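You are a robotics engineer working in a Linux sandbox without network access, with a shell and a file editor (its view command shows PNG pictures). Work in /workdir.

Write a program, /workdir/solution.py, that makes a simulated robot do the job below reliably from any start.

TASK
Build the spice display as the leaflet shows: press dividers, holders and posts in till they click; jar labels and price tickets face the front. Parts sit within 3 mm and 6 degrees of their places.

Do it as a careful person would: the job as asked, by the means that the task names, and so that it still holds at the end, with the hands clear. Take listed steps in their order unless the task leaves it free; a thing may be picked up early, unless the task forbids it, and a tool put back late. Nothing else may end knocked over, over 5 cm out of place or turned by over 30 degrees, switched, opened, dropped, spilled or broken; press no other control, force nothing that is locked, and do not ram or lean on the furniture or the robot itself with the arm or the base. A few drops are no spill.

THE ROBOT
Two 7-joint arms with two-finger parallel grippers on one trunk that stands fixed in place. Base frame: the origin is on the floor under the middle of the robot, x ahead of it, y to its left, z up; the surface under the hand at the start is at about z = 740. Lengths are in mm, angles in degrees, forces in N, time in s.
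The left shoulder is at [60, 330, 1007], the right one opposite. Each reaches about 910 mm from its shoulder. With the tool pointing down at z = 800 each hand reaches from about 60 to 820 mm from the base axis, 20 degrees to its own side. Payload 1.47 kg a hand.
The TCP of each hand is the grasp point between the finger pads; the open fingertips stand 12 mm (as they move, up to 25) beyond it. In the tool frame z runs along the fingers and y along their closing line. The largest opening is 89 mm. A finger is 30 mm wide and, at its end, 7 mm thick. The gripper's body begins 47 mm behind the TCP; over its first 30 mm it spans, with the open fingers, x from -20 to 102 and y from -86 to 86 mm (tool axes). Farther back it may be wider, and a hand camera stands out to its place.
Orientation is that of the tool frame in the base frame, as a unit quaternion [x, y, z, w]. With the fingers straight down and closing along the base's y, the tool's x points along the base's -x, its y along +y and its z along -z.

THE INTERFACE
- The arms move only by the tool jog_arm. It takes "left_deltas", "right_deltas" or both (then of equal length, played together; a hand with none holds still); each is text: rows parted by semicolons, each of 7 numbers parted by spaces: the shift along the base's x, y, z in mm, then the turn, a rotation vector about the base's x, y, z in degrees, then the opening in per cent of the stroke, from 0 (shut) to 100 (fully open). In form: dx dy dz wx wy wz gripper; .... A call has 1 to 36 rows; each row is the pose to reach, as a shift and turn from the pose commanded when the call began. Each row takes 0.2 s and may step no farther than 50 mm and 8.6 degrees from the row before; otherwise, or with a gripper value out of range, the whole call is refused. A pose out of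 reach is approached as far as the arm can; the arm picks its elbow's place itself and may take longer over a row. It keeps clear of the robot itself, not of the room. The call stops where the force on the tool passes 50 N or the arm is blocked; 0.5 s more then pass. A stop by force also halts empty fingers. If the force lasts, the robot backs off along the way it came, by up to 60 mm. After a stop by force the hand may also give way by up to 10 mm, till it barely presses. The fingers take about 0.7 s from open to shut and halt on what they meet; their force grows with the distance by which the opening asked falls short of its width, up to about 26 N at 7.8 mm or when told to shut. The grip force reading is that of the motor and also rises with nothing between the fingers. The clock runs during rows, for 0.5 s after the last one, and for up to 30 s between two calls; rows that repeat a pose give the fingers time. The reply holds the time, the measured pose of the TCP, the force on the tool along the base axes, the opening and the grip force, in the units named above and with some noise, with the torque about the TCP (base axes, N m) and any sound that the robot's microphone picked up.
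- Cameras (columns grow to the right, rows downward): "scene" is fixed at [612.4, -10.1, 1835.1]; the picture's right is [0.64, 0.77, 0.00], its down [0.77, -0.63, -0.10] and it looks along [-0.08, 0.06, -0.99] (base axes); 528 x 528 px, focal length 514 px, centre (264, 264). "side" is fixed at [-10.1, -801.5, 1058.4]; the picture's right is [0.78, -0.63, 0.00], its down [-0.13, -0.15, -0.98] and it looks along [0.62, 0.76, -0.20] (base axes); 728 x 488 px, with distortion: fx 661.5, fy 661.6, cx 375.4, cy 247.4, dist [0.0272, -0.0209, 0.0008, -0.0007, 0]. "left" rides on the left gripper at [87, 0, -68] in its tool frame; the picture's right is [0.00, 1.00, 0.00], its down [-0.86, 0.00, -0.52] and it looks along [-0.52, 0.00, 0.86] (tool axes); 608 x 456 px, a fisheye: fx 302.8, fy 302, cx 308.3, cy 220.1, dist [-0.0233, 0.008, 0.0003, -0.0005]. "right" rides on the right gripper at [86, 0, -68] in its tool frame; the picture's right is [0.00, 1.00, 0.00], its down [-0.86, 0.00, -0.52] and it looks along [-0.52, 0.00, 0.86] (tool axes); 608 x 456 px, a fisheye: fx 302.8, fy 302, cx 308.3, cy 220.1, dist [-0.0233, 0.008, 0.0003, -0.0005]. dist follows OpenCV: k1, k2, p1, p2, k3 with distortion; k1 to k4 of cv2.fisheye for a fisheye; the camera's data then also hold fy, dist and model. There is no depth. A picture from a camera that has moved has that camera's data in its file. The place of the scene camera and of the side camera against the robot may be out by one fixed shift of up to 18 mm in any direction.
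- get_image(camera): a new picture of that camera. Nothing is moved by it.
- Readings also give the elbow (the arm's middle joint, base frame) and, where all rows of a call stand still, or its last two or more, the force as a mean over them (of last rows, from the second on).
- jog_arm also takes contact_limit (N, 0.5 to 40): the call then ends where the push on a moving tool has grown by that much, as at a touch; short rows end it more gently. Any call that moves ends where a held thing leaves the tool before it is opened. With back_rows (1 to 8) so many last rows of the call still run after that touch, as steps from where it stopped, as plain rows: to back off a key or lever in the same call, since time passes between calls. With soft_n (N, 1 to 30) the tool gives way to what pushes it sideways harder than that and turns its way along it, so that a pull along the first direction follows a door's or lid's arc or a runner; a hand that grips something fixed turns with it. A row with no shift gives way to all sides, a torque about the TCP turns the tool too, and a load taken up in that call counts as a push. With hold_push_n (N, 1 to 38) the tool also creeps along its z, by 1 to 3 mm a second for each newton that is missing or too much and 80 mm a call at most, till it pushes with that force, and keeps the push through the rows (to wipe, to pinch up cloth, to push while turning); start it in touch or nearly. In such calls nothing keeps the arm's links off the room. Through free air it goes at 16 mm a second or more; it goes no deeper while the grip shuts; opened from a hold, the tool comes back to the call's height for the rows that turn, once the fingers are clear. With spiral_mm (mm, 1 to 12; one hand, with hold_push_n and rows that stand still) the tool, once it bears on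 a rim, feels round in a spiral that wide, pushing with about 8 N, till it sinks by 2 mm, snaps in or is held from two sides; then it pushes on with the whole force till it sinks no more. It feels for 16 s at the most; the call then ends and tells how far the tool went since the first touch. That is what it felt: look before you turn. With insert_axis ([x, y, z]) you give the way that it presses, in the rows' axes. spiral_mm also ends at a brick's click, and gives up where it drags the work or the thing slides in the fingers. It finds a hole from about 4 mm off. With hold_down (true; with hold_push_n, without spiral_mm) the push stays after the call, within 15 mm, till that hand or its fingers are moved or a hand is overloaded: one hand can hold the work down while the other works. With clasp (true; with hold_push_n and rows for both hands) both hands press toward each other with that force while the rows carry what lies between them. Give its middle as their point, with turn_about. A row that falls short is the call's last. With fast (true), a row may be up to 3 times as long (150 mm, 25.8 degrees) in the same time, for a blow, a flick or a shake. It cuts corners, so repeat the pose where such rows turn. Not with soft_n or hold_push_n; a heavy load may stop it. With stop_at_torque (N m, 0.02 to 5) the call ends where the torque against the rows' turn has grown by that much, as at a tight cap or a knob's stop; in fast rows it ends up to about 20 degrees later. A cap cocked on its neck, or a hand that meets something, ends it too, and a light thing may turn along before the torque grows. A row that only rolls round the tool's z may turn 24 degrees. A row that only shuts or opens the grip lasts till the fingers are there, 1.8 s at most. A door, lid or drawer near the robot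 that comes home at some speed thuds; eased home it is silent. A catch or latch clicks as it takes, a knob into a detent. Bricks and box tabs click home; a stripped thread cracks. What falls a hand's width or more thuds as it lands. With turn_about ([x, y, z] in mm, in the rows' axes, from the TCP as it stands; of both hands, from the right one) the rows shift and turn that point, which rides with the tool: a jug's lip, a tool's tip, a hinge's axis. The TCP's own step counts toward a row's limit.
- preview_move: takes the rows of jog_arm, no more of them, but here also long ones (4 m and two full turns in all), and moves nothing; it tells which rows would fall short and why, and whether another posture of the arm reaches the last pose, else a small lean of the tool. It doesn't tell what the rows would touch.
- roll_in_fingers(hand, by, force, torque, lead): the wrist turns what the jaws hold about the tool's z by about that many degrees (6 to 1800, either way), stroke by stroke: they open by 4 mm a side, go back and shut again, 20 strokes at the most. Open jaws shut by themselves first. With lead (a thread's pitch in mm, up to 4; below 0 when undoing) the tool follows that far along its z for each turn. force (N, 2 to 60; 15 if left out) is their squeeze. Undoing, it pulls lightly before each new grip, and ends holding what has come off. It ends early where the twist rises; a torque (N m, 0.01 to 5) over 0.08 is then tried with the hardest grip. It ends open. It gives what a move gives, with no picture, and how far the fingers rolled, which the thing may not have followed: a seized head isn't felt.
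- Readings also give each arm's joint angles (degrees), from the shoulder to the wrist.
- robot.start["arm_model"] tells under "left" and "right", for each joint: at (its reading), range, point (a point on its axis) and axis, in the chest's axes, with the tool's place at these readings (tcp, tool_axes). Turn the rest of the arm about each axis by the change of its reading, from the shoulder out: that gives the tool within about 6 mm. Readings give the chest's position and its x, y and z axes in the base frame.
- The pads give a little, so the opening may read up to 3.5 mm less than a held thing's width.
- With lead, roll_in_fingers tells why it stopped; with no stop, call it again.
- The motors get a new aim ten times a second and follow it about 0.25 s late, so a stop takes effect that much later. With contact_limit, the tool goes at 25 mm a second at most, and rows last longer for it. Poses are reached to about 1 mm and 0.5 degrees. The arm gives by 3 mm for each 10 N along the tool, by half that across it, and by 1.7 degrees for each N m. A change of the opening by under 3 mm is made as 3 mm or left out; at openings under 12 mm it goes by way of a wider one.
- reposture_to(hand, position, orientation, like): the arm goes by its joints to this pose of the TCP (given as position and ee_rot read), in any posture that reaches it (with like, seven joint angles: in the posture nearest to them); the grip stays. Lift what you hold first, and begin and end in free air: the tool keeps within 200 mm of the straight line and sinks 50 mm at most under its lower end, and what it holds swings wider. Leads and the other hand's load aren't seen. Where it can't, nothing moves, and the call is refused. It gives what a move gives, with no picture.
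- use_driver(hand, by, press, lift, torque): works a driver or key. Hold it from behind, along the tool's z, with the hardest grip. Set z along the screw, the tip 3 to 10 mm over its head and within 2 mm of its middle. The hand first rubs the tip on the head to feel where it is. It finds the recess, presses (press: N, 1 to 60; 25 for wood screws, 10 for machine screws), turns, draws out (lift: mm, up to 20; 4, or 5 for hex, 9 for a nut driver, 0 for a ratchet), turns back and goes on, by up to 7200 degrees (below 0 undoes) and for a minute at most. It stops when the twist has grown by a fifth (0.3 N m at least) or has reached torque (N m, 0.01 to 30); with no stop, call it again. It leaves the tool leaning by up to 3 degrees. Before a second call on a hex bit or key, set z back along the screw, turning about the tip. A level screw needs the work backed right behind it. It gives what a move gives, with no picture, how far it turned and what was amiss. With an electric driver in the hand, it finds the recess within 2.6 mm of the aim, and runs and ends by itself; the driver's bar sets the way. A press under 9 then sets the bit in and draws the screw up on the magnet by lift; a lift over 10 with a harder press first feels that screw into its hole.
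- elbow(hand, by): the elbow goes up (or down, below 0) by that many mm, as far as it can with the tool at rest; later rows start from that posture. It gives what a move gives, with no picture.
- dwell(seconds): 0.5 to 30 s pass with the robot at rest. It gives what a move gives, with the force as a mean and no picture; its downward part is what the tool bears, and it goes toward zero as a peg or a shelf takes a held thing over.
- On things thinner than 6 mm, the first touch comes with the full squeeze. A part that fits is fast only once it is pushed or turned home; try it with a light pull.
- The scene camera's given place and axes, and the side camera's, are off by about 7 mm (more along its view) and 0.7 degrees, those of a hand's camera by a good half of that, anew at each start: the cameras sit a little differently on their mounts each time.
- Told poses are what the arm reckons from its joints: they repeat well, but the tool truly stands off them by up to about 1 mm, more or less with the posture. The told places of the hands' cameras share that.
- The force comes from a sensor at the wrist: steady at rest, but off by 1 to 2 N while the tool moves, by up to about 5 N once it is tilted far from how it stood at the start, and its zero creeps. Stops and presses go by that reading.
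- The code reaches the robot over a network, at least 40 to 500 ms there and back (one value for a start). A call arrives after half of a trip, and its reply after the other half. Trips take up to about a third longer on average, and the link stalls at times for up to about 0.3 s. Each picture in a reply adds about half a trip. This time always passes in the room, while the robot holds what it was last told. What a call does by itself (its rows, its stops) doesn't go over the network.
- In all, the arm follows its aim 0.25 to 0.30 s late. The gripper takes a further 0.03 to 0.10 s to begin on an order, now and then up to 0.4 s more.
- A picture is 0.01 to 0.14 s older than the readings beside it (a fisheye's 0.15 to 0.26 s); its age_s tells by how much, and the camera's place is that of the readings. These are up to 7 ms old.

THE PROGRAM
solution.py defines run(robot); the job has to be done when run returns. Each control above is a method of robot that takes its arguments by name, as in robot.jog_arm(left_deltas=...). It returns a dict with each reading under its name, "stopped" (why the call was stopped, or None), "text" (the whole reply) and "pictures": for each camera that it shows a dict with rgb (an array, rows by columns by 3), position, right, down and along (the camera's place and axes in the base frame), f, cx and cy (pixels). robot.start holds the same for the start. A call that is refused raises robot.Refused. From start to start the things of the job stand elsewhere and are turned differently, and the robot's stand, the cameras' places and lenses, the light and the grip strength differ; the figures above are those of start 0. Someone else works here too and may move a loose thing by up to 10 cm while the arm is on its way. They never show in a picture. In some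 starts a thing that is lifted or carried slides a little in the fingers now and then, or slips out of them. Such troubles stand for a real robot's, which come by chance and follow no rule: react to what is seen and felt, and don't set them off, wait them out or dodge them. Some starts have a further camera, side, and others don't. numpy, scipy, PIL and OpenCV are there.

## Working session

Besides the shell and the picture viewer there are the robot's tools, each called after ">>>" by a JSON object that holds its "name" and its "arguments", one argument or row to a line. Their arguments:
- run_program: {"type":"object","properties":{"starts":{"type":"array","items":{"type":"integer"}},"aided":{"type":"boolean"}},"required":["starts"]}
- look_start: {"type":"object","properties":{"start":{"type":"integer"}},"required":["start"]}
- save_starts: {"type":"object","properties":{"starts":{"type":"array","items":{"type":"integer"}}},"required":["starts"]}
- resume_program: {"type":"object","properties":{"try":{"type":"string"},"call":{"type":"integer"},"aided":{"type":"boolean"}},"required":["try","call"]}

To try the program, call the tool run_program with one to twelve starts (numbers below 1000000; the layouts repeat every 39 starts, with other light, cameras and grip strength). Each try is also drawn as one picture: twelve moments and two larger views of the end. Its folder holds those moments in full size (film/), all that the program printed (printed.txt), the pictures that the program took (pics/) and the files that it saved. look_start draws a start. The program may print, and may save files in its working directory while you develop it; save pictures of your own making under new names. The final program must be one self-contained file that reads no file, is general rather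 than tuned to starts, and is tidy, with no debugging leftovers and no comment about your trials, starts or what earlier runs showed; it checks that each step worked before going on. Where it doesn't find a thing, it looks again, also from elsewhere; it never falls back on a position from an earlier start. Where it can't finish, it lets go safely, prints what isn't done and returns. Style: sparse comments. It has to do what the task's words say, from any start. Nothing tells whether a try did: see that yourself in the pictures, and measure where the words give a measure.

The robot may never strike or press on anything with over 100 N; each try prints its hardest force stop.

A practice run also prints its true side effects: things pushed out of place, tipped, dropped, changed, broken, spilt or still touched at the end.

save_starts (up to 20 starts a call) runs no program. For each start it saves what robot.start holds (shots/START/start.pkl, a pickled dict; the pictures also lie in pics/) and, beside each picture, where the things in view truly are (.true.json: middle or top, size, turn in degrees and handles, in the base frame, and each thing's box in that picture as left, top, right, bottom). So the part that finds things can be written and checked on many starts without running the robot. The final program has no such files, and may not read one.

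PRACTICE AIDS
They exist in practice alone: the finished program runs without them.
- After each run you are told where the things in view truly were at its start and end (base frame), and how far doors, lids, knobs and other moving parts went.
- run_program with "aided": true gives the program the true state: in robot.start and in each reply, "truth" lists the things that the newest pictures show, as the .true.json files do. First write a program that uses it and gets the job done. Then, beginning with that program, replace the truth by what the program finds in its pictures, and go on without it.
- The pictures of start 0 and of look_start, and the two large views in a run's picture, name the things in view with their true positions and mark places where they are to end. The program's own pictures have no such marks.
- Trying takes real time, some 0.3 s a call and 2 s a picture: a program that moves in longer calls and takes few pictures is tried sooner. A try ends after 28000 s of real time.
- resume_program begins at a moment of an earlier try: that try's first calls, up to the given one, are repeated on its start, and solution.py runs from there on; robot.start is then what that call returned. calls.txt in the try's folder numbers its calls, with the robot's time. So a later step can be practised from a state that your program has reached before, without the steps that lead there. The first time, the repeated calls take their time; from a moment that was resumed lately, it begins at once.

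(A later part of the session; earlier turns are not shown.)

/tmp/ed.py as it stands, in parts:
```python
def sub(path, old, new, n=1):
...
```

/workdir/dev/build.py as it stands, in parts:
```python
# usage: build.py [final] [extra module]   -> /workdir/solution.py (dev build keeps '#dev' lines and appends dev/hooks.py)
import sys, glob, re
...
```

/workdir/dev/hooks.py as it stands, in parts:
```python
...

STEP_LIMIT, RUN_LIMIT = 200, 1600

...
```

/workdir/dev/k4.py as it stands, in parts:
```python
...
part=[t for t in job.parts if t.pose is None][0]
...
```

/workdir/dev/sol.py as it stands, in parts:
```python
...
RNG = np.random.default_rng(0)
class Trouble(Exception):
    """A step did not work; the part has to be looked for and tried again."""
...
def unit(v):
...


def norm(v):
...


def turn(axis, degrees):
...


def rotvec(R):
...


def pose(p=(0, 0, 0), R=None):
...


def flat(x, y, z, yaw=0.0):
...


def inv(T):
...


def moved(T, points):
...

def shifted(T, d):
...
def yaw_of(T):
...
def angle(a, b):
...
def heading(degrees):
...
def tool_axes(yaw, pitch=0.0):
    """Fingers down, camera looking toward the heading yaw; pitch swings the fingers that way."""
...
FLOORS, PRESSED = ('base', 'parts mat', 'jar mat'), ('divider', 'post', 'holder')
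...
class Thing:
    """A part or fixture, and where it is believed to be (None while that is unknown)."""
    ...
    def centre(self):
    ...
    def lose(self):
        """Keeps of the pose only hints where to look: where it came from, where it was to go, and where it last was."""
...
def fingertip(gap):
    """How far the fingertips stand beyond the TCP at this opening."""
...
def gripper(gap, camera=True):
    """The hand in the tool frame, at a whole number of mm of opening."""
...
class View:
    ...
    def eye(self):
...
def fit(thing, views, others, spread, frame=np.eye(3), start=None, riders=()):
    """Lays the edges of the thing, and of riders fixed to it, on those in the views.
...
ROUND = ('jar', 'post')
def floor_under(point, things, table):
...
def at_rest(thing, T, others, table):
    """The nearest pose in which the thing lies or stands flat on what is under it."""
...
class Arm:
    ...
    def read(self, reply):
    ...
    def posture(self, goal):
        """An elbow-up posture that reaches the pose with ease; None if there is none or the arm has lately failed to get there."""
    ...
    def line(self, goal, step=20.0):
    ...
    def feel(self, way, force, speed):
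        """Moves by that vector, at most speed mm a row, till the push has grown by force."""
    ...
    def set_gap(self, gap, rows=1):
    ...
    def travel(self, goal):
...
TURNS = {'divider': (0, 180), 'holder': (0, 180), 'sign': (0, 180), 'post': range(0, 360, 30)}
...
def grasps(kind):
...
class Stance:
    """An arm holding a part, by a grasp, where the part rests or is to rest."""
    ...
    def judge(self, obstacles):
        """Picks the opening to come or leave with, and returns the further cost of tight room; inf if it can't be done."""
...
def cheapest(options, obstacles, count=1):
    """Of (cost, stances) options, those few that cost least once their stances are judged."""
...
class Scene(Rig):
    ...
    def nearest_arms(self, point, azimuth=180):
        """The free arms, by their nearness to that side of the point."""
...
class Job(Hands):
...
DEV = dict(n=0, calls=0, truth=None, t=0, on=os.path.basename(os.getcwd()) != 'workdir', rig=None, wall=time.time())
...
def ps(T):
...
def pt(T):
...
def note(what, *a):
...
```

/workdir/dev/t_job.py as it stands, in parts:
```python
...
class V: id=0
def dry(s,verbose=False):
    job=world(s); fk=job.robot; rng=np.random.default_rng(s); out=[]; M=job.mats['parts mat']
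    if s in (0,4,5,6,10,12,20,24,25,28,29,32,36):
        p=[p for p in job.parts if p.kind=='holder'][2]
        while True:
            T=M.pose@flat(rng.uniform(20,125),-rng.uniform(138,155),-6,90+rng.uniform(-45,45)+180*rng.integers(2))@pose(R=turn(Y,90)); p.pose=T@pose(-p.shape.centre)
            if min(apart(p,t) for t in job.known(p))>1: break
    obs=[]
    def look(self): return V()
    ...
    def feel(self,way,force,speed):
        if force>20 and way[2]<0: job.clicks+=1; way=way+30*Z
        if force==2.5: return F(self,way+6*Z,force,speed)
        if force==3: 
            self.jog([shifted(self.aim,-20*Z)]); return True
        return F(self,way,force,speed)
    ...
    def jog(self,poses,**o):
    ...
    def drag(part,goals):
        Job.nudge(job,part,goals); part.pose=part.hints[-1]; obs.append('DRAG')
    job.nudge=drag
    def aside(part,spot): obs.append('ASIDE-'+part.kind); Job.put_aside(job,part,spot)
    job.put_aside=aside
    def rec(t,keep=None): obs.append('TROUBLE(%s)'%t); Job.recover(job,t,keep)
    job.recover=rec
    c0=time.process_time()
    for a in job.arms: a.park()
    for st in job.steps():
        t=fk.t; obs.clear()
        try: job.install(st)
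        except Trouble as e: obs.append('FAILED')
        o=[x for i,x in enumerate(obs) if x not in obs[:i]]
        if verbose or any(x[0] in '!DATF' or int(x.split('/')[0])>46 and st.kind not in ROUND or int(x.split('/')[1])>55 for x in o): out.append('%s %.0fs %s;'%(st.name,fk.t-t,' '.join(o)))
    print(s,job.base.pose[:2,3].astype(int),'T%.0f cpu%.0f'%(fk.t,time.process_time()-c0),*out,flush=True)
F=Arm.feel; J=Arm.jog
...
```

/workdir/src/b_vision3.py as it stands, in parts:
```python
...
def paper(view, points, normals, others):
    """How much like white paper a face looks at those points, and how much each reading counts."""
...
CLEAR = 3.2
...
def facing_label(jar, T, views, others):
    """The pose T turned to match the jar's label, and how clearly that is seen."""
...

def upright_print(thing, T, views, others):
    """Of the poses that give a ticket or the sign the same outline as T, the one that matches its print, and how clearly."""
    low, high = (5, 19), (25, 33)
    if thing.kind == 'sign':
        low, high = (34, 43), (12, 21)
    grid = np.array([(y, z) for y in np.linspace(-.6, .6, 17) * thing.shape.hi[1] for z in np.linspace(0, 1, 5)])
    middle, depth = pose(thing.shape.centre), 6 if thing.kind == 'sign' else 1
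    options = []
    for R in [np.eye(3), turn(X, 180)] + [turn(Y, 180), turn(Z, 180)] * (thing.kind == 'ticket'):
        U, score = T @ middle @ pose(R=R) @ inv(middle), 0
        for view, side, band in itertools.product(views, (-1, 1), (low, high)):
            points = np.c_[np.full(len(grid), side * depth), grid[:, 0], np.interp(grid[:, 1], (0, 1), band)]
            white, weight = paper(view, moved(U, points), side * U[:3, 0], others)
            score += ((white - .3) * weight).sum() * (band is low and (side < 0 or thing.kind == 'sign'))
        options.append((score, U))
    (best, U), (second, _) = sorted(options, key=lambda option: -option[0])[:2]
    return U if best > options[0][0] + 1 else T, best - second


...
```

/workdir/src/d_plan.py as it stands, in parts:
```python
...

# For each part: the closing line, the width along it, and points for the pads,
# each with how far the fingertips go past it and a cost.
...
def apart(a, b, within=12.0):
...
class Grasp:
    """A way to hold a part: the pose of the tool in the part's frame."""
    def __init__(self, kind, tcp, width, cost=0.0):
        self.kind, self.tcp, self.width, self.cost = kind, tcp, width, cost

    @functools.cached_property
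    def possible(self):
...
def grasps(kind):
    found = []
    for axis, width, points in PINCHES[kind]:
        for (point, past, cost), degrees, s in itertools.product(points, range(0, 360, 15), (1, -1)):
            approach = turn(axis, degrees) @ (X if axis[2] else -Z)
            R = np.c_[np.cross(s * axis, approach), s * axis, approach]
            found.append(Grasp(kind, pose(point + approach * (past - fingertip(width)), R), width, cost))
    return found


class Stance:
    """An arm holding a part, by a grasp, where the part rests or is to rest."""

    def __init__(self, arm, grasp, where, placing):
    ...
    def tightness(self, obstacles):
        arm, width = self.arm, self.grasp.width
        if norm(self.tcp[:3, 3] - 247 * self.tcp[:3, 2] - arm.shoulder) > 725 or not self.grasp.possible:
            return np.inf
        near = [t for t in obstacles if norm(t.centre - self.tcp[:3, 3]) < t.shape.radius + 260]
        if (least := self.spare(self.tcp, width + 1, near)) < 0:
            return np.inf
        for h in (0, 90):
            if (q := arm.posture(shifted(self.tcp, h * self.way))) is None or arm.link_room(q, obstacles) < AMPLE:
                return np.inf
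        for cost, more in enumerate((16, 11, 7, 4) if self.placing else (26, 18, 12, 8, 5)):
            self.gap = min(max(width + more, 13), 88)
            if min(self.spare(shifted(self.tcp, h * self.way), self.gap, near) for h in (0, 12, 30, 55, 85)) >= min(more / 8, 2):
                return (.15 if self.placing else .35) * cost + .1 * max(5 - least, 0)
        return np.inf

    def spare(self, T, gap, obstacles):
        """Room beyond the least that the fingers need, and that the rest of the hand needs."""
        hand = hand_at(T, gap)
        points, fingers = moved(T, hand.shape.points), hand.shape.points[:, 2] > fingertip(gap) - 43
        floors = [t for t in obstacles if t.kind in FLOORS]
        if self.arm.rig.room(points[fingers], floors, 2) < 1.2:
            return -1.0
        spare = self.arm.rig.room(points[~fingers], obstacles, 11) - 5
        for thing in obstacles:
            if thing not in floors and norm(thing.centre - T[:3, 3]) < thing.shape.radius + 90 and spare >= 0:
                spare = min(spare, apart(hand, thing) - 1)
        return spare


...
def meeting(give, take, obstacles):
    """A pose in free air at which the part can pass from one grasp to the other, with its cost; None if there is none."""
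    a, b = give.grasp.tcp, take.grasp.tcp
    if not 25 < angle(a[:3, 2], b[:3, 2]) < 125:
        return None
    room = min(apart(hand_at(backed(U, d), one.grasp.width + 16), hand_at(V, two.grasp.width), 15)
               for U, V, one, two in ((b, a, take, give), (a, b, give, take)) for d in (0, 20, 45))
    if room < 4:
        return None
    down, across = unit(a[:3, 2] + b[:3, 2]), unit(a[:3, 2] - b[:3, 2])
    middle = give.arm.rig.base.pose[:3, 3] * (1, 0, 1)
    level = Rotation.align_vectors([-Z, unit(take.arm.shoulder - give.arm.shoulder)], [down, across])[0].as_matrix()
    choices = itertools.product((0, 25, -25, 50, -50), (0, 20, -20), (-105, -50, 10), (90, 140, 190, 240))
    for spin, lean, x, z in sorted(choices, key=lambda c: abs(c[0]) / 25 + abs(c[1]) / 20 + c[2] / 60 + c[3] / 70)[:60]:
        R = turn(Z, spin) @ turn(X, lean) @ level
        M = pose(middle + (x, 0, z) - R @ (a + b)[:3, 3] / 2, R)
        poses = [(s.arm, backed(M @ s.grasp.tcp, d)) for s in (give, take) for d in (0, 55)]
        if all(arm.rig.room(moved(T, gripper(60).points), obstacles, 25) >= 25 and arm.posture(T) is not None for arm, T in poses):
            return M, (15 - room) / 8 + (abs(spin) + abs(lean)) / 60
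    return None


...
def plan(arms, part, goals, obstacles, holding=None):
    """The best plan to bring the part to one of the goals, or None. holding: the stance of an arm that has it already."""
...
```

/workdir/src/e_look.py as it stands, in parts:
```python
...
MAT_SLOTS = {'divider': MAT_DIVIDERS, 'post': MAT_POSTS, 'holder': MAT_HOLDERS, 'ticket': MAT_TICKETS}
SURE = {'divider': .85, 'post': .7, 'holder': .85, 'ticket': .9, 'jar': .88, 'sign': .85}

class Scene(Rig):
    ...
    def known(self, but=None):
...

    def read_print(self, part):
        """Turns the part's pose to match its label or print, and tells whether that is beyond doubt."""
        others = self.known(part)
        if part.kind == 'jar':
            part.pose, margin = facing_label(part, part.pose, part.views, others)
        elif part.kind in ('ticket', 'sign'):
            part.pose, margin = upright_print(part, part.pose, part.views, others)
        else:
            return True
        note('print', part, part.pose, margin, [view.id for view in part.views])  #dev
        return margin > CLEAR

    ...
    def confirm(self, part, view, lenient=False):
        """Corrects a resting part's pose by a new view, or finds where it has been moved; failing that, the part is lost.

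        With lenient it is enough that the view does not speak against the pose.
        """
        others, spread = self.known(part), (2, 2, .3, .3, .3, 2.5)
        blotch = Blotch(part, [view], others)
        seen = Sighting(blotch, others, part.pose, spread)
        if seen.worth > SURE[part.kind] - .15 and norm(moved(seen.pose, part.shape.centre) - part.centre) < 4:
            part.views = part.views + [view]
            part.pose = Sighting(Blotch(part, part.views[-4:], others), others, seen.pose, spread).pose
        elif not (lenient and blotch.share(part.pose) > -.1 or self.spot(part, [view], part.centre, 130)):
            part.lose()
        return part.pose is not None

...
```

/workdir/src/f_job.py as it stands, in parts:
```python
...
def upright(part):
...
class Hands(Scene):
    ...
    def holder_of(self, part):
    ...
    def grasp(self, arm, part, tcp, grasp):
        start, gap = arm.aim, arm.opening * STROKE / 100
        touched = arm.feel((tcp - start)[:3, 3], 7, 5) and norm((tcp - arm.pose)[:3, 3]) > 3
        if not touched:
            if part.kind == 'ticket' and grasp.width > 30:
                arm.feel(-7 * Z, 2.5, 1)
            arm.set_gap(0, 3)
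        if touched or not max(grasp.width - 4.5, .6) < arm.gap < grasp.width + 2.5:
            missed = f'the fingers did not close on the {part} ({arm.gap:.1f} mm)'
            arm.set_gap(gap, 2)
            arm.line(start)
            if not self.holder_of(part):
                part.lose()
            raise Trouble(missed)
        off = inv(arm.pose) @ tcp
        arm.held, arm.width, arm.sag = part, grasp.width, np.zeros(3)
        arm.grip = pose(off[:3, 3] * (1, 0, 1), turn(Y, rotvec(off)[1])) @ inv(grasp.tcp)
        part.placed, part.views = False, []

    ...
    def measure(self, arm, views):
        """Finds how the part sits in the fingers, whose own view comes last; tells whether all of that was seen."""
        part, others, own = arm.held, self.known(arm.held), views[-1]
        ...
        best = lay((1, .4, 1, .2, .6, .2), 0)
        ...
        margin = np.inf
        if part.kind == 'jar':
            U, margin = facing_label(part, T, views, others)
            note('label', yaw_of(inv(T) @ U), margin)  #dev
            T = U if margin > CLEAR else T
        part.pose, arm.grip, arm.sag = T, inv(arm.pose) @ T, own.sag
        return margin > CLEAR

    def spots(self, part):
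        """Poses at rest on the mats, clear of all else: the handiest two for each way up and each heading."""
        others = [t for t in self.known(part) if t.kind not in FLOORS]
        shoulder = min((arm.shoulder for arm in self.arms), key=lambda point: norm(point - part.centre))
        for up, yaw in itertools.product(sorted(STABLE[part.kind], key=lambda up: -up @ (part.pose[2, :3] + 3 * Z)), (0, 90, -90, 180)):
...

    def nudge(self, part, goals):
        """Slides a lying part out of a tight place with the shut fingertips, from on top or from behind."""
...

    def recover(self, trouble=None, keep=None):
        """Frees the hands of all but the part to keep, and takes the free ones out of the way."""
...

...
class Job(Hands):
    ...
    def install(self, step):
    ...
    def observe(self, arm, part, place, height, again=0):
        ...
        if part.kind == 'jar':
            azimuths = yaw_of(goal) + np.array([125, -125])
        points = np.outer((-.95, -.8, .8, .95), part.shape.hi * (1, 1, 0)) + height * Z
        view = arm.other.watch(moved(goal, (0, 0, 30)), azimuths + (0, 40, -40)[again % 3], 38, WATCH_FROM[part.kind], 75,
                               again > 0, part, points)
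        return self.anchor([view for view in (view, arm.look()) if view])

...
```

```bash
cd /workdir && cat /tmp/ed.py; cat > /tmp/e1.py <<'EOF'
import sys; sys.path.insert(0,'/tmp')
from ed import sub
# grasps with a corner of the fingers
s=open('src/d_plan.py').read()
a=s.index("# For each part: the closing line"); b=s.index("TURNS = ")
s=s[:a]+'''# For each part: the closing line, the width along it, the thin way of the part where it lies on its side,
# and points for the pads, each with how far the fingertips go past it and a cost.
PINCHES = {
    'divider': [(Y, 5, None, [((0, 0, 30), 10, 0), ((0, 0, 30), 4, 2), ((32, 0, 26), 10, 2), ((-32, 0, 26), 10, 2)]),
                (Z, 40, Y, [((x, 0, 20), 1.5, 4 + abs(x) / 13) for x in (0, 13, -13)])],
    'post': [pinch for a in range(0, 180, 30) for pinch in (
        (heading(a), 13, None, [((0, 0, 98), 12, 0), ((0, 0, 112), 4.5, 3.7), ((0, 0, 6), 4.5, 3.8)]),
        (heading(a), 13, heading(a + 90), [((0, 0, z), 4.5, 2 + abs(z - 60) / 30) for z in (60, 90, 30)]))],
    'holder': [(X, 9, None, [((0, 0, 13), 8, 0), ((0, 0, 16), 5, .4)]),
               (Y, 52, X, [((0, 0, z), 4, 3 + abs(z - 10) / 6) for z in (10, 17, 3, 24, -4)])],
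    'ticket': [(X, 2, None, [((0, 0, 31), 6, 0), ((0, 0, 33), 3, .5), ((0, 0, 5), 6, 4)]
                + [((0, y, z), 4, 4) for y in (-17, 17) for z in (5, 20)]),
               (Y, 44, X, [((0, 0, z), -1, 6 + abs(z - 14) / 5) for z in (14, 8, 22, 28)])],
    'jar': [(heading(a), 46, None, [((0, 0, 76), 9, 0), ((0, 0, 79), 4.5, 1), ((0, 0, 36), 10, 3)]) for a in range(0, 180, 15)]
           + [(heading(a), 46, None, [(s * heading(a + 90) + 76 * Z, 9, .5) for s in (8, -8)]) for a in (45, 135)],
    'sign': [(X, 12, None, [((0, y, 42), 12, abs(y) / 30) for y in (0, 45, -45)]),
             (Z, 55, X, [((0, y, 27.5), 6, 3 + abs(y) / 45) for y in (0, 45, -45)])],
}
'''+s[b:]
open('src/d_plan.py','w').write(s)
sub('src/d_plan.py','''    for axis, width, points in PINCHES[kind]:''','''    for axis, width, thin, points in PINCHES[kind]:''')
sub('src/d_plan.py','''            found.append(Grasp(kind, pose(point + approach * (past - fingertip(width)), R), width, cost))
''','''            found.append(Grasp(kind, pose(point + approach * (past - fingertip(width)), R), width, cost))
            if thin is not None and .7 < abs(approach @ thin) < .99:
                # A leaning hand takes a lying part with the corners of its fingers.
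                down = thin * np.sign(approach @ thin)
                corner = R @ (16 * np.sign(R[:, 0] @ down), 0, fingertip(width))
                found.append(Grasp(kind, pose(point + past * down - corner, R), width, cost + 1))
''')
sub('src/d_plan.py','''        self.kind, self.tcp, self.width, self.cost = kind, tcp, width, cost
''','''        self.kind, self.tcp, self.width, self.cost = kind, tcp, width, cost
        self.by_edges = kind in ('ticket', 'divider') and width > 30
''')
sub('src/d_plan.py','''enumerate((16, 11, 7, 4) if self.placing else (26, 18, 12, 8, 5)):''','''enumerate((16, 11, 7, 4) if self.placing else (8, 5) if self.grasp.by_edges else (26, 18, 12, 8, 5)):''')
sub('src/d_plan.py','''    if not 25 < angle(a[:3, 2], b[:3, 2]) < 125:''','''    if not 25 < angle(a[:3, 2], b[:3, 2]) < 140:''')
sub('src/f_job.py','''            if part.kind == 'ticket' and grasp.width > 30:
                arm.feel(-7 * Z, 2.5, 1)
''','''            if grasp.by_edges and not self.holder_of(part) and abs(part.pose[2, 2]) < .2:
                arm.feel(-10 * Z, 3.5, 1)
''')
# thresholds
sub('src/e_look.py',"'post': .7, 'holder'","'post': .85, 'holder'")
sub('src/e_look.py',"if seen.worth > SURE[part.kind] - .15 and norm(","if seen.worth > SURE[part.kind] - (.3 if part.kind in PRESSED else .2) and norm(")
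# print
sub('src/b_vision3.py','''def upright_print(thing, T, views, others):
    """Of the poses that give a ticket or the sign the same outline as T, the one that matches its print, and how clearly."""
''','''def same_outline(thing, T):
    """The pose T of a ticket or the sign, and those that differ from it only by the print."""
    middle = pose(thing.shape.centre)
    return [T] + [T @ middle @ pose(R=turn(axis, 180)) @ inv(middle) for axis in (X, Y, Z)[:3 if thing.kind == 'ticket' else 1]]


def upright_print(thing, T, views, others):
    """Of the poses with the same outline as T, the one that matches the print, and how clearly."""
''')
sub('src/b_vision3.py','''    middle, depth = pose(thing.shape.centre), 6 if thing.kind == 'sign' else 1
    options = []
    for R in [np.eye(3), turn(X, 180)] + [turn(Y, 180), turn(Z, 180)] * (thing.kind == 'ticket'):
        U, score = T @ middle @ pose(R=R) @ inv(middle), 0
        for view, side, band in itertools.product(views, (-1, 1), (low, high)):
            points = np.c_[np.full(len(grid), side * depth), grid[:, 0], np.interp(grid[:, 1], (0, 1), band)]
            white, weight = paper(view, moved(U, points), side * U[:3, 0], others)
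            score += ((white - .3) * weight).sum() * (band is low and (side < 0 or thing.kind == 'sign'))
        options.append((score, U))
''','''    options = []
    for U in same_outline(thing, T):
        readings = [paper(view, moved(U, grid + x * X), np.sign(x) * U[:3, 0], others) for view in views for x in faces]
        options.append((sum((white - .3) @ weight for white, weight in readings), U))
''')
sub('src/b_vision3.py','''    low, high = (5, 19), (25, 33)
    if thing.kind == 'sign':
        low, high = (34, 43), (12, 21)
    grid = np.array([(y, z) for y in np.linspace(-.6, .6, 17) * thing.shape.hi[1] for z in np.linspace(0, 1, 5)])
''','''    faces, field = ((-6, 6), (34, 43)) if thing.kind == 'sign' else ((-1,), (5, 19))
    grid = np.array([(0, y, z) for y in np.linspace(-.6, .6, 17) * thing.shape.hi[1] for z in np.linspace(*field, 5)])
''')
sub('src/e_look.py','''        if part.kind == 'jar':
            part.pose, margin = facing_label(part, part.pose, part.views, others)
        elif part.kind in ('ticket', 'sign'):
''','''        if part.kind == 'jar':
            part.pose, margin = facing_label(part, part.pose, part.views, others)
        elif part.kind == 'ticket' and self.in_holder(part):
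            # The holder hides the print, but a ticket only gets into it the way round that it was held.
            part.pose = min(same_outline(part, part.pose), key=lambda T: norm(rotvec(T @ inv(self.base.pose))))
            return True
        elif part.kind in ('ticket', 'sign'):
''')
sub('src/e_look.py','''    def read_print(self, part):''','''    def in_holder(self, part):
        return abs(part.pose[2, 0]) < .4 and any(t.kind == 'holder' and t.placed and apart(part, t) < 1 for t in self.known(part))

    def read_print(self, part):''')
sub('src/f_job.py','''            T = U if margin > CLEAR else T
        part.pose,''','''            T = U if margin > CLEAR else T
        elif part.kind == 'ticket' and part.hints:
            T = upright_print(part, T, views, others)[0]
        elif part.kind == 'post' and part.hints:
            U, other, _ = fit(part, views, others, (.5,) * 6, start=T @ pose(115.2 * Z, turn(Y, 180)))
            note('ends', met, other, [view.id for view in views])  #dev
            T = U if other > met + .04 else T
        part.pose,''')
sub('src/f_job.py','''            azimuths = yaw_of(goal) + np.array([125, -125])
''','''            azimuths = yaw_of(goal) + np.array([125, -125])
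        elif part.kind == 'ticket' and part.hints:
            azimuths = yaw_of(goal) + np.array([180])
''')
EOF
python3 /tmp/e1.py && python3 dev/build.py && cd dev && python3 k4.py | cut -c1-300
```

```text
def sub(path, old, new, n=1):
    path='/workdir/'+path; s=open(path).read(); assert s.count(old)==n, (path, old[:60], s.count(old)); open(path,'w').write(s.replace(old,new))
2324 lines
(539.7 70.8 762.7 y179.9 t90.0) [539.72783799  86.74997571 762.7       ]
180 [('left', '(534.8 90.8 788.7 y-0 t45)', 48), ('right', '(534.8 90.8 788.7 y-0 t45)', 48), ('left', '(534.8 90.8 788.7 y180 t45)', 48), ('right', '(534.8 90.8 788.7 y180 t45)', 48), ('right', '(542.1 90.8 789.1 y-0 t30)', 48), ('right', '(542.1 90.8 789.1 y180 t30)', 48)]
[('(534.2 90.8 783.4 y-0 t15)', np.True_, -1.0), ('(549.3 90.8 787.5 y-0 t15)', np.True_, 6), ('(534.2 90.8 783.4 y180 t15)', np.True_, -1.0), ('(549.3 90.8 787.5 y180 t15)', np.True_, 6), ('(539.7 90.8 784.1 y-0 t0)', np.True_, 6), ('(539.7 90.8 784.1 y180 t0)', np.True_, 6), ('(545.3 90.8 783.4 y-
<sol.Plan object at 0x7f12cebdcfc0> 1.854893445968628
(548.3 104.9 762.3 y177.2 t92.7) [549.07828887 120.81327254 761.54865211]
180 []
[('(543.8 126.1 782.1 y-3 t15)', np.True_, -1.0), ('(558.8 125.6 786.1 y-3 t15)', np.True_, -1.0), ('(543.8 126.1 782.1 y177 t15)', np.True_, -1.0), ('(558.8 125.6 786.1 y177 t15)', np.True_, -1.0), ('(549.3 125.9 782.8 y-3 t3)', np.True_, -1.0), ('(549.3 125.9 782.8 y177 t3)', np.True_, -1.0), ('(5
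None 0.04741072654724121
```

```bash
cd /workdir && cat > /tmp/e2.py <<'EOF'
import sys; sys.path.insert(0,'/tmp')
from ed import sub
sub('src/d_plan.py',"floors, 2) < 1.2:","floors, 2) < (-1.5 if self.grasp.by_edges else 1.2):")
s=open('src/f_job.py').read()
a=s.index("    def nudge(self"); b=s.index("    def recover(self")
s=s[:a]+'''    def shifts(self, part, goals):
        """The free ways to slide a lying part: first those after which it can be taken, then those that gain most room."""
        others, options = self.known(part), []
        there = lambda shift: Thing(part.kind, shifted(part.pose, shift))
        least = [min(apart(part, t), .5) for t in others]
        for way in heading(yaw_of(self.base.pose) + np.arange(0, 360, 45)):
            for length in range(15, 181, 15):
                x, y, _ = part.centre + length * way - self.base.centre
                if x < -170 or abs(y) > 480 or any(apart(there(length * way + 2 * Z), t) < room for t, room in zip(others, least)):
                    break
                room = sum(apart(there(length * way), t, 40) for t in others if t.kind not in FLOORS or t.pose[2, 3] > part.centre[2])
                options += [(length / 8 + max(part.centre[0] + length * way[0] - 600, 0) / 3 - room, length * way)] * (length % 30 == 0)
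        shifts = [shift for _, shift in sorted(options, key=lambda option: option[0])]
        yield from (shift for shift in shifts[:10] if plan(self.arms, there(shift), goals, others))
        yield from RNG.permutation(shifts[:6])

    def fingertips_at(self, tip, way, obstacles):
        """An arm, and a pose from which its shut fingertips can slide that way from the point; None if there is none."""
        for lean, arm, yaw in itertools.product((0, 25, 45), self.nearest_arms(tip), range(0, 360, 45)):
            R = turn(unit(np.cross(tip - arm.shoulder, Z)), lean) @ tool_axes(180 + yaw)
            T = pose(np.r_[(tip - fingertip(0) * R[:, 2])[:2], tip[2] - (gripper(0).corners @ R[2]).min()], R)
            poses = [shifted(T, way * f + 3 * Z) for f in np.linspace(0, 1, 5)]
            if (all(arm.posture(U) is not None for U in poses[::4])
                    and min(self.room(moved(U, gripper(0).points), obstacles, 3) for U in poses + [shifted(T, 30 * Z)]) > 1.5):
                return arm, T
        return None

    def nudge(self, part, goals):
        """Slides a lying part out of a tight place with the shut fingertips, from behind or from on top."""
        others, corners = self.known(part), moved(part.pose, part.shape.corners)
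        floor, top = lambda point: floor_under(point, others, self.table), corners[:, 2].max()
        self.nudges += 1
        for shift in () if upright(part) else self.shifts(part, goals):
            behind = part.centre - unit(shift) * (((part.centre - corners) @ unit(shift)).max() + 20)
            pushes = [(np.r_[behind[:2], floor(behind)], shift + 10 * unit(shift), 3), (np.r_[part.centre[:2], top], shift, 8)]
            for tip, way, force in pushes[::1 if self.nudges % 3 else -1]:
                if floor(tip + way) == floor(tip) == floor(part.centre) and (found := self.fingertips_at(tip, way, others)):
                    note('drag', part, tip, way, force)  #dev
                    arm, T = found
                    arm.set_gap(0)
                    arm.travel(shifted(T, (top - tip[2] + 20) * Z))
                    arm.feel((T - arm.aim)[:3, 3] - 6 * Z, 3.5, 1.5)
                    if way is shift:
                        arm.jog([shifted(arm.aim, way * f) for f in np.clip(np.linspace(-.2, 1, 36), 0, 1)], hold_push_n=force)
                    else:
                        arm.feel(way, 12, 4)
                    arm.line(shifted(arm.aim, 50 * Z))
                    part.pose = shifted(part.pose, shift)
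                    return part.lose()
        part.lose()
        raise Trouble(f'there is no way to grip the {part}')

'''+s[b:]
open('src/f_job.py','w').write(s)
sub('dev/t_job.py',"def dry(s,verbose=False):","def dry(s,verbose=False,fall=None):")
sub('dev/t_job.py',"""    for st in job.steps():
        t=fk.t""","""    if fall: return fall(job,obs)
    for st in job.steps():
        t=fk.t""")
sub('dev/t_job.py',"if force==2.5: return F(self,way+6*Z,force,speed)","if force==3.5: return F(self,way+(6 if speed>1 else 9)*Z,force,speed)")
sub('dev/t_job.py',"part.pose=part.hints[-1]; obs.append('DRAG')","part.pose=at_rest(part,part.hints[-1],job.known(part),job.table); part.hints=[]; obs.append('DRAG')")
EOF
python3 /tmp/e2.py && python3 dev/build.py && cd dev && cat > t_fall.py <<'EOF'
# t_fall.py kind first last [where]: install a part that lies at a random place (kinematic robot, perfect sight)
from t_job import *
def case(kind,n,where,verbose=False):
    rng=np.random.default_rng(n); s=int(rng.integers(39))
    def fall(job,obs):
        steps=job.steps(); k=rng.choice([i for i,st in enumerate(steps) if st.kind==kind])
        for st in steps[:k+1]:
            st.part=next(p for p in job.parts if (p.kind,p.colour)==(st.kind,st.colour) and not p.placed)
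            if st is not steps[k]: st.part.pose,st.part.placed=job.base.pose@st.place,True
        st=steps[k]; p=st.part; others=job.known(p); near=where or rng.choice(['goal','goal','origin'])
        c0=(job.base.pose@st.place if near=='goal' else p.pose)[:3,3]
        for i in range(3000):
            up={'divider':Y,'post':X}.get(kind,X)*rng.choice([1,-1]); R=turn(Z,rng.uniform(0,360))@turn(np.cross(up,Z),90)
            if kind in ROUND: R=R@turn(Z,rng.uniform(0,360))
            c=c0+rng.normal(0,30+i/20,3); c[2]=floor_under(c,others,job.table)
            p.pose=pose(np.r_[(c-R@p.shape.centre)[:2],c[2]-(p.shape.corners@R[2]).min()],R)
            if min(apart(Thing(kind,shifted(p.pose,.6*Z)),t) for t in others)>0 and c[0]>job.base.pose[0,3]-190: break
        rel=moved(inv(job.base.pose),p.centre); yaw=np.degrees(np.arctan2(*p.pose[1::-1,2])); t=job.robot.t; c0=time.process_time()
        if verbose: sol.DEV['echo']=True
        try: job.install(st); r='ok'
        except Trouble as e: r='FAILED'
        except RuntimeError as e: r='LOST'
        o=[x for x in obs if x[0] in 'DAT']
        if o or r!='ok' or verbose: print(n,'s%d'%s,job.base.pose[:2,3].astype(int),st.name,rel.round(),'yaw%.0f'%yaw,r,'T%.0f cpu%.0f'%(job.robot.t-t,time.process_time()-c0),*o[:6],flush=True)
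    dry(s,False,fall)
if __name__=='__main__':
    t0=time.time()
    for n in range(int(sys.argv[2]),int(sys.argv[3])): case(sys.argv[1],n,None,'v' in sys.argv)
    print(sys.argv[1],'done %.0fs'%(time.time()-t0))
EOF
(timeout 550 python3 t_fall.py divider 0 25 > /tmp/f1.txt 2>&1 &) ; timeout 550 python3 t_fall.py ticket 0 25 > /tmp/f2.txt 2>&1; sleep 20; cat /tmp/f1.txt /tmp/f2.txt | cut -c1-220
```

```text
2343 lines
20 s34 [568 110] divider 2 [-38.  57.   5.] yaw-95 ok T67 cpu7 DRAG
divider done 96s
7 s36 [618 110] yellow ticket [-79. 333.  -5.] yaw-130 ok T77 cpu10 ASIDE-jar
9 s16 [568  10] green ticket [-90. 283.  -5.] yaw-66 ok T94 cpu14 ASIDE-jar
Not done: green ticket dev step limit
21 s11 [618 160] green ticket [-19. -59.   1.] yaw-104 ok T206 cpu74 DRAG DRAG DRAG DRAG DRAG DRAG
ticket done 212s
```

```bash
cd /workdir/dev && (timeout 570 python3 t_fall.py post 0 25 > /tmp/f1.txt 2>&1 &) ; timeout 550 python3 t_fall.py ticket 21 22 v 2>&1 | grep -v '^  #' | cut -c1-200 | head -12; timeout 400 python3 t_fall.py holder 0 25 | cut -c1-220; cat /tmp/f1.txt | cut -c1-220
```

```text
Not done: green ticket dev step limit
21 s11 [618 160] green ticket [-19. -59.   1.] yaw-104 ok T206 cpu78 DRAG DRAG DRAG DRAG DRAG DRAG
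ticket done 80s
6 s17 [568  10] holder 2 [-16.  -1.   6.] yaw126 ok T102 cpu28 DRAG DRAG
21 s11 [618 160] holder 3 [-19. -59.   6.] yaw-104 ok T93 cpu18 DRAG
holder done 128s
Not done: post 2 dev step limit
0 s33 [618  60] post 2 [123. -40. -11.] yaw82 ok T208 cpu43 DRAG DRAG DRAG DRAG DRAG DRAG
Not done: post 2 dev step limit
1 s18 [568 -40] post 2 [ 117. -359.    1.] yaw104 ok T212 cpu36 DRAG DRAG DRAG DRAG DRAG DRAG
3 s31 [518 160] post 1 [75. 69.  7.] yaw84 ok T109 cpu12 ASIDE-post
4 s28 [618  10] post 2 [ 109. -311.    0.] yaw-46 ok T84 cpu8 ASIDE-post
7 s36 [618 110] post 2 [  95. -364.    0.] yaw-81 ok T122 cpu11 ASIDE-post
Not done: post 1 dev step limit
8 s28 [618  10] post 1 [110.  63. -12.] yaw-79 ok T212 cpu38 DRAG DRAG DRAG DRAG DRAG DRAG
```

```bash
cd /workdir/dev && cat /tmp/f1.txt | tail -n +8 | cut -c1-200; cat > k4.py <<'EOF'
import t_fall
from t_fall import *
def probe(job,part,goals,make_way=True):
    obs=job.known(part); T=part.pose
    picks=[Stance(a,g,T,False) for g in grasps(part.kind) for a in job.arms if T[2,:3]@g.tcp[:3,2]<-.48 and abs(T[2,:3]@g.tcp[:3,1])<.5]
    ok=sorted([s for s in picks if s.judge(obs)<np.inf],key=lambda s:s.cost)
    print(ps(T),len(picks),len(ok),[(s.arm.side[0],pt(s.tcp),moved(s.grasp.tcp,(0,0,24)).round().tolist()) for s in ok[:4]])
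    for arm in job.arms:
        G=[goals[0]@flat(0,0,0,y) for y in TURNS.get(part.kind,(0,))]
        tk=cheapest([(s.cost,(s,)) for g in grasps(part.kind) for goal in G if goal[2,:3]@g.tcp[:3,2]<-.62 for s in [Stance(arm,g,goal,True)]],obs,24)
        print(' takes',arm.side,len(tk),sorted({(*moved(s.grasp.tcp,(0,0,24)).round().astype(int).tolist()[2:],int(s.grasp.width),round(s.tilt)) for c,(s,) in tk}))
    print(' shifts',[s.round().tolist() for s in itertools.islice(job.shifts(part,goals),3)])
    raise RuntimeError
Job.fetch=probe
for a in sys.argv[1:]:
    k,n=a.split(':'); case(k,int(n),None)
EOF
python3 k4.py ticket:21 post:0 post:1 post:8 | cut -c1-420
```

```text
Not done: post 1 dev step limit
8 s28 [618  10] post 1 [110.  63. -12.] yaw-79 ok T212 cpu38 DRAG DRAG DRAG DRAG DRAG DRAG
Not done: post 2 dev step limit
10 s30 [568  10] post 2 [121. -46. -11.] yaw100 ok T206 cpu43 DRAG DRAG DRAG DRAG DRAG DRAG
(603.0 117.8 759.0 y-104.5 t90.0) 240 0 []
 takes left 24 [(16, 44, 45), (26, 2, 0), (26, 2, 15), (27, 2, 30), (28, 44, 45), (31, 2, 0), (31, 2, 15), (31, 2, 30)]
 takes right 16 [(16, 44, 45), (26, 2, 0), (26, 2, 15), (27, 2, 30), (28, 44, 45), (31, 2, 0), (31, 2, 15), (31, 2, 30)]
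 shifts [[30.0, 0.0, 0.0]]
21 s11 [618 160] green ticket [-19. -59.   1.] yaw-104 LOST T0 cpu3
(732.0 -40.8 746.5 y-53.9 t90.0) 576 0 []
 takes left 24 [(87, 13, 15)]
 takes right 24 [(87, 13, 15)]
 shifts [[-21.0, -21.0, 0.0], [0.0, 60.0, 0.0], [-0.0, -30.0, 0.0]]
0 s33 [618  60] post 2 [123. -40. -11.] yaw82 LOST T0 cpu3
(699.2 -458.4 758.5 y33.0 t90.0) 528 0 []
 takes left 24 [(87, 13, 15)]
 takes right 24 [(87, 13, 0)]
 shifts [[21.0, 21.0, 0.0], [21.0, -21.0, 0.0], [30.0, 0.0, 0.0]]
1 s18 [568 -40] post 2 [ 117. -359.    1.] yaw104 LOST T0 cpu5
(715.8 133.2 746.5 y62.3 t90.0) 528 0 []
 takes left 24 [(87, 13, 0)]
 takes right 24 [(87, 13, 15), (88, 13, 30)]
 shifts [[-0.0, -120.0, 0.0], [30.0, 0.0, 0.0], [-0.0, -60.0, 0.0]]
8 s28 [618  10] post 1 [110.  63. -12.] yaw-79 LOST T0 cpu3
```

```bash
cd /workdir && pkill -f t_fall; cat > /tmp/e3.py <<'EOF'
import sys; sys.path.insert(0,'/tmp')
from ed import sub
sub('src/d_plan.py',"6 + abs(z - 14) / 5) for z in (14, 8, 22, 28)])],","6 + abs(z - 16) / 5) for z in (18, 12, 24, 6, 30)])],")
sub('src/f_job.py',"""                options += [(length / 8 + max(part.centre[0] + length * way[0] - 600, 0) / 3 - room, length * way)] * (length % 30 == 0)
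""","""                far = min(norm((part.centre + length * way - arm.shoulder)[:2]) for arm in self.arms)
                options += [(length / 8 + 2 * max(far - 670, 0) - room, length * way)] * (length % 30 == 0)
""")
sub('src/f_job.py',"RNG.permutation(shifts[:6])","RNG.permutation(shifts[:3])")
sub('dev/hooks.py',"STEP_LIMIT, RUN_LIMIT = 200, 1600","STEP_LIMIT, RUN_LIMIT = 450, 2300")
EOF
python3 /tmp/e3.py && python3 dev/build.py
```

```text
2344 lines
```

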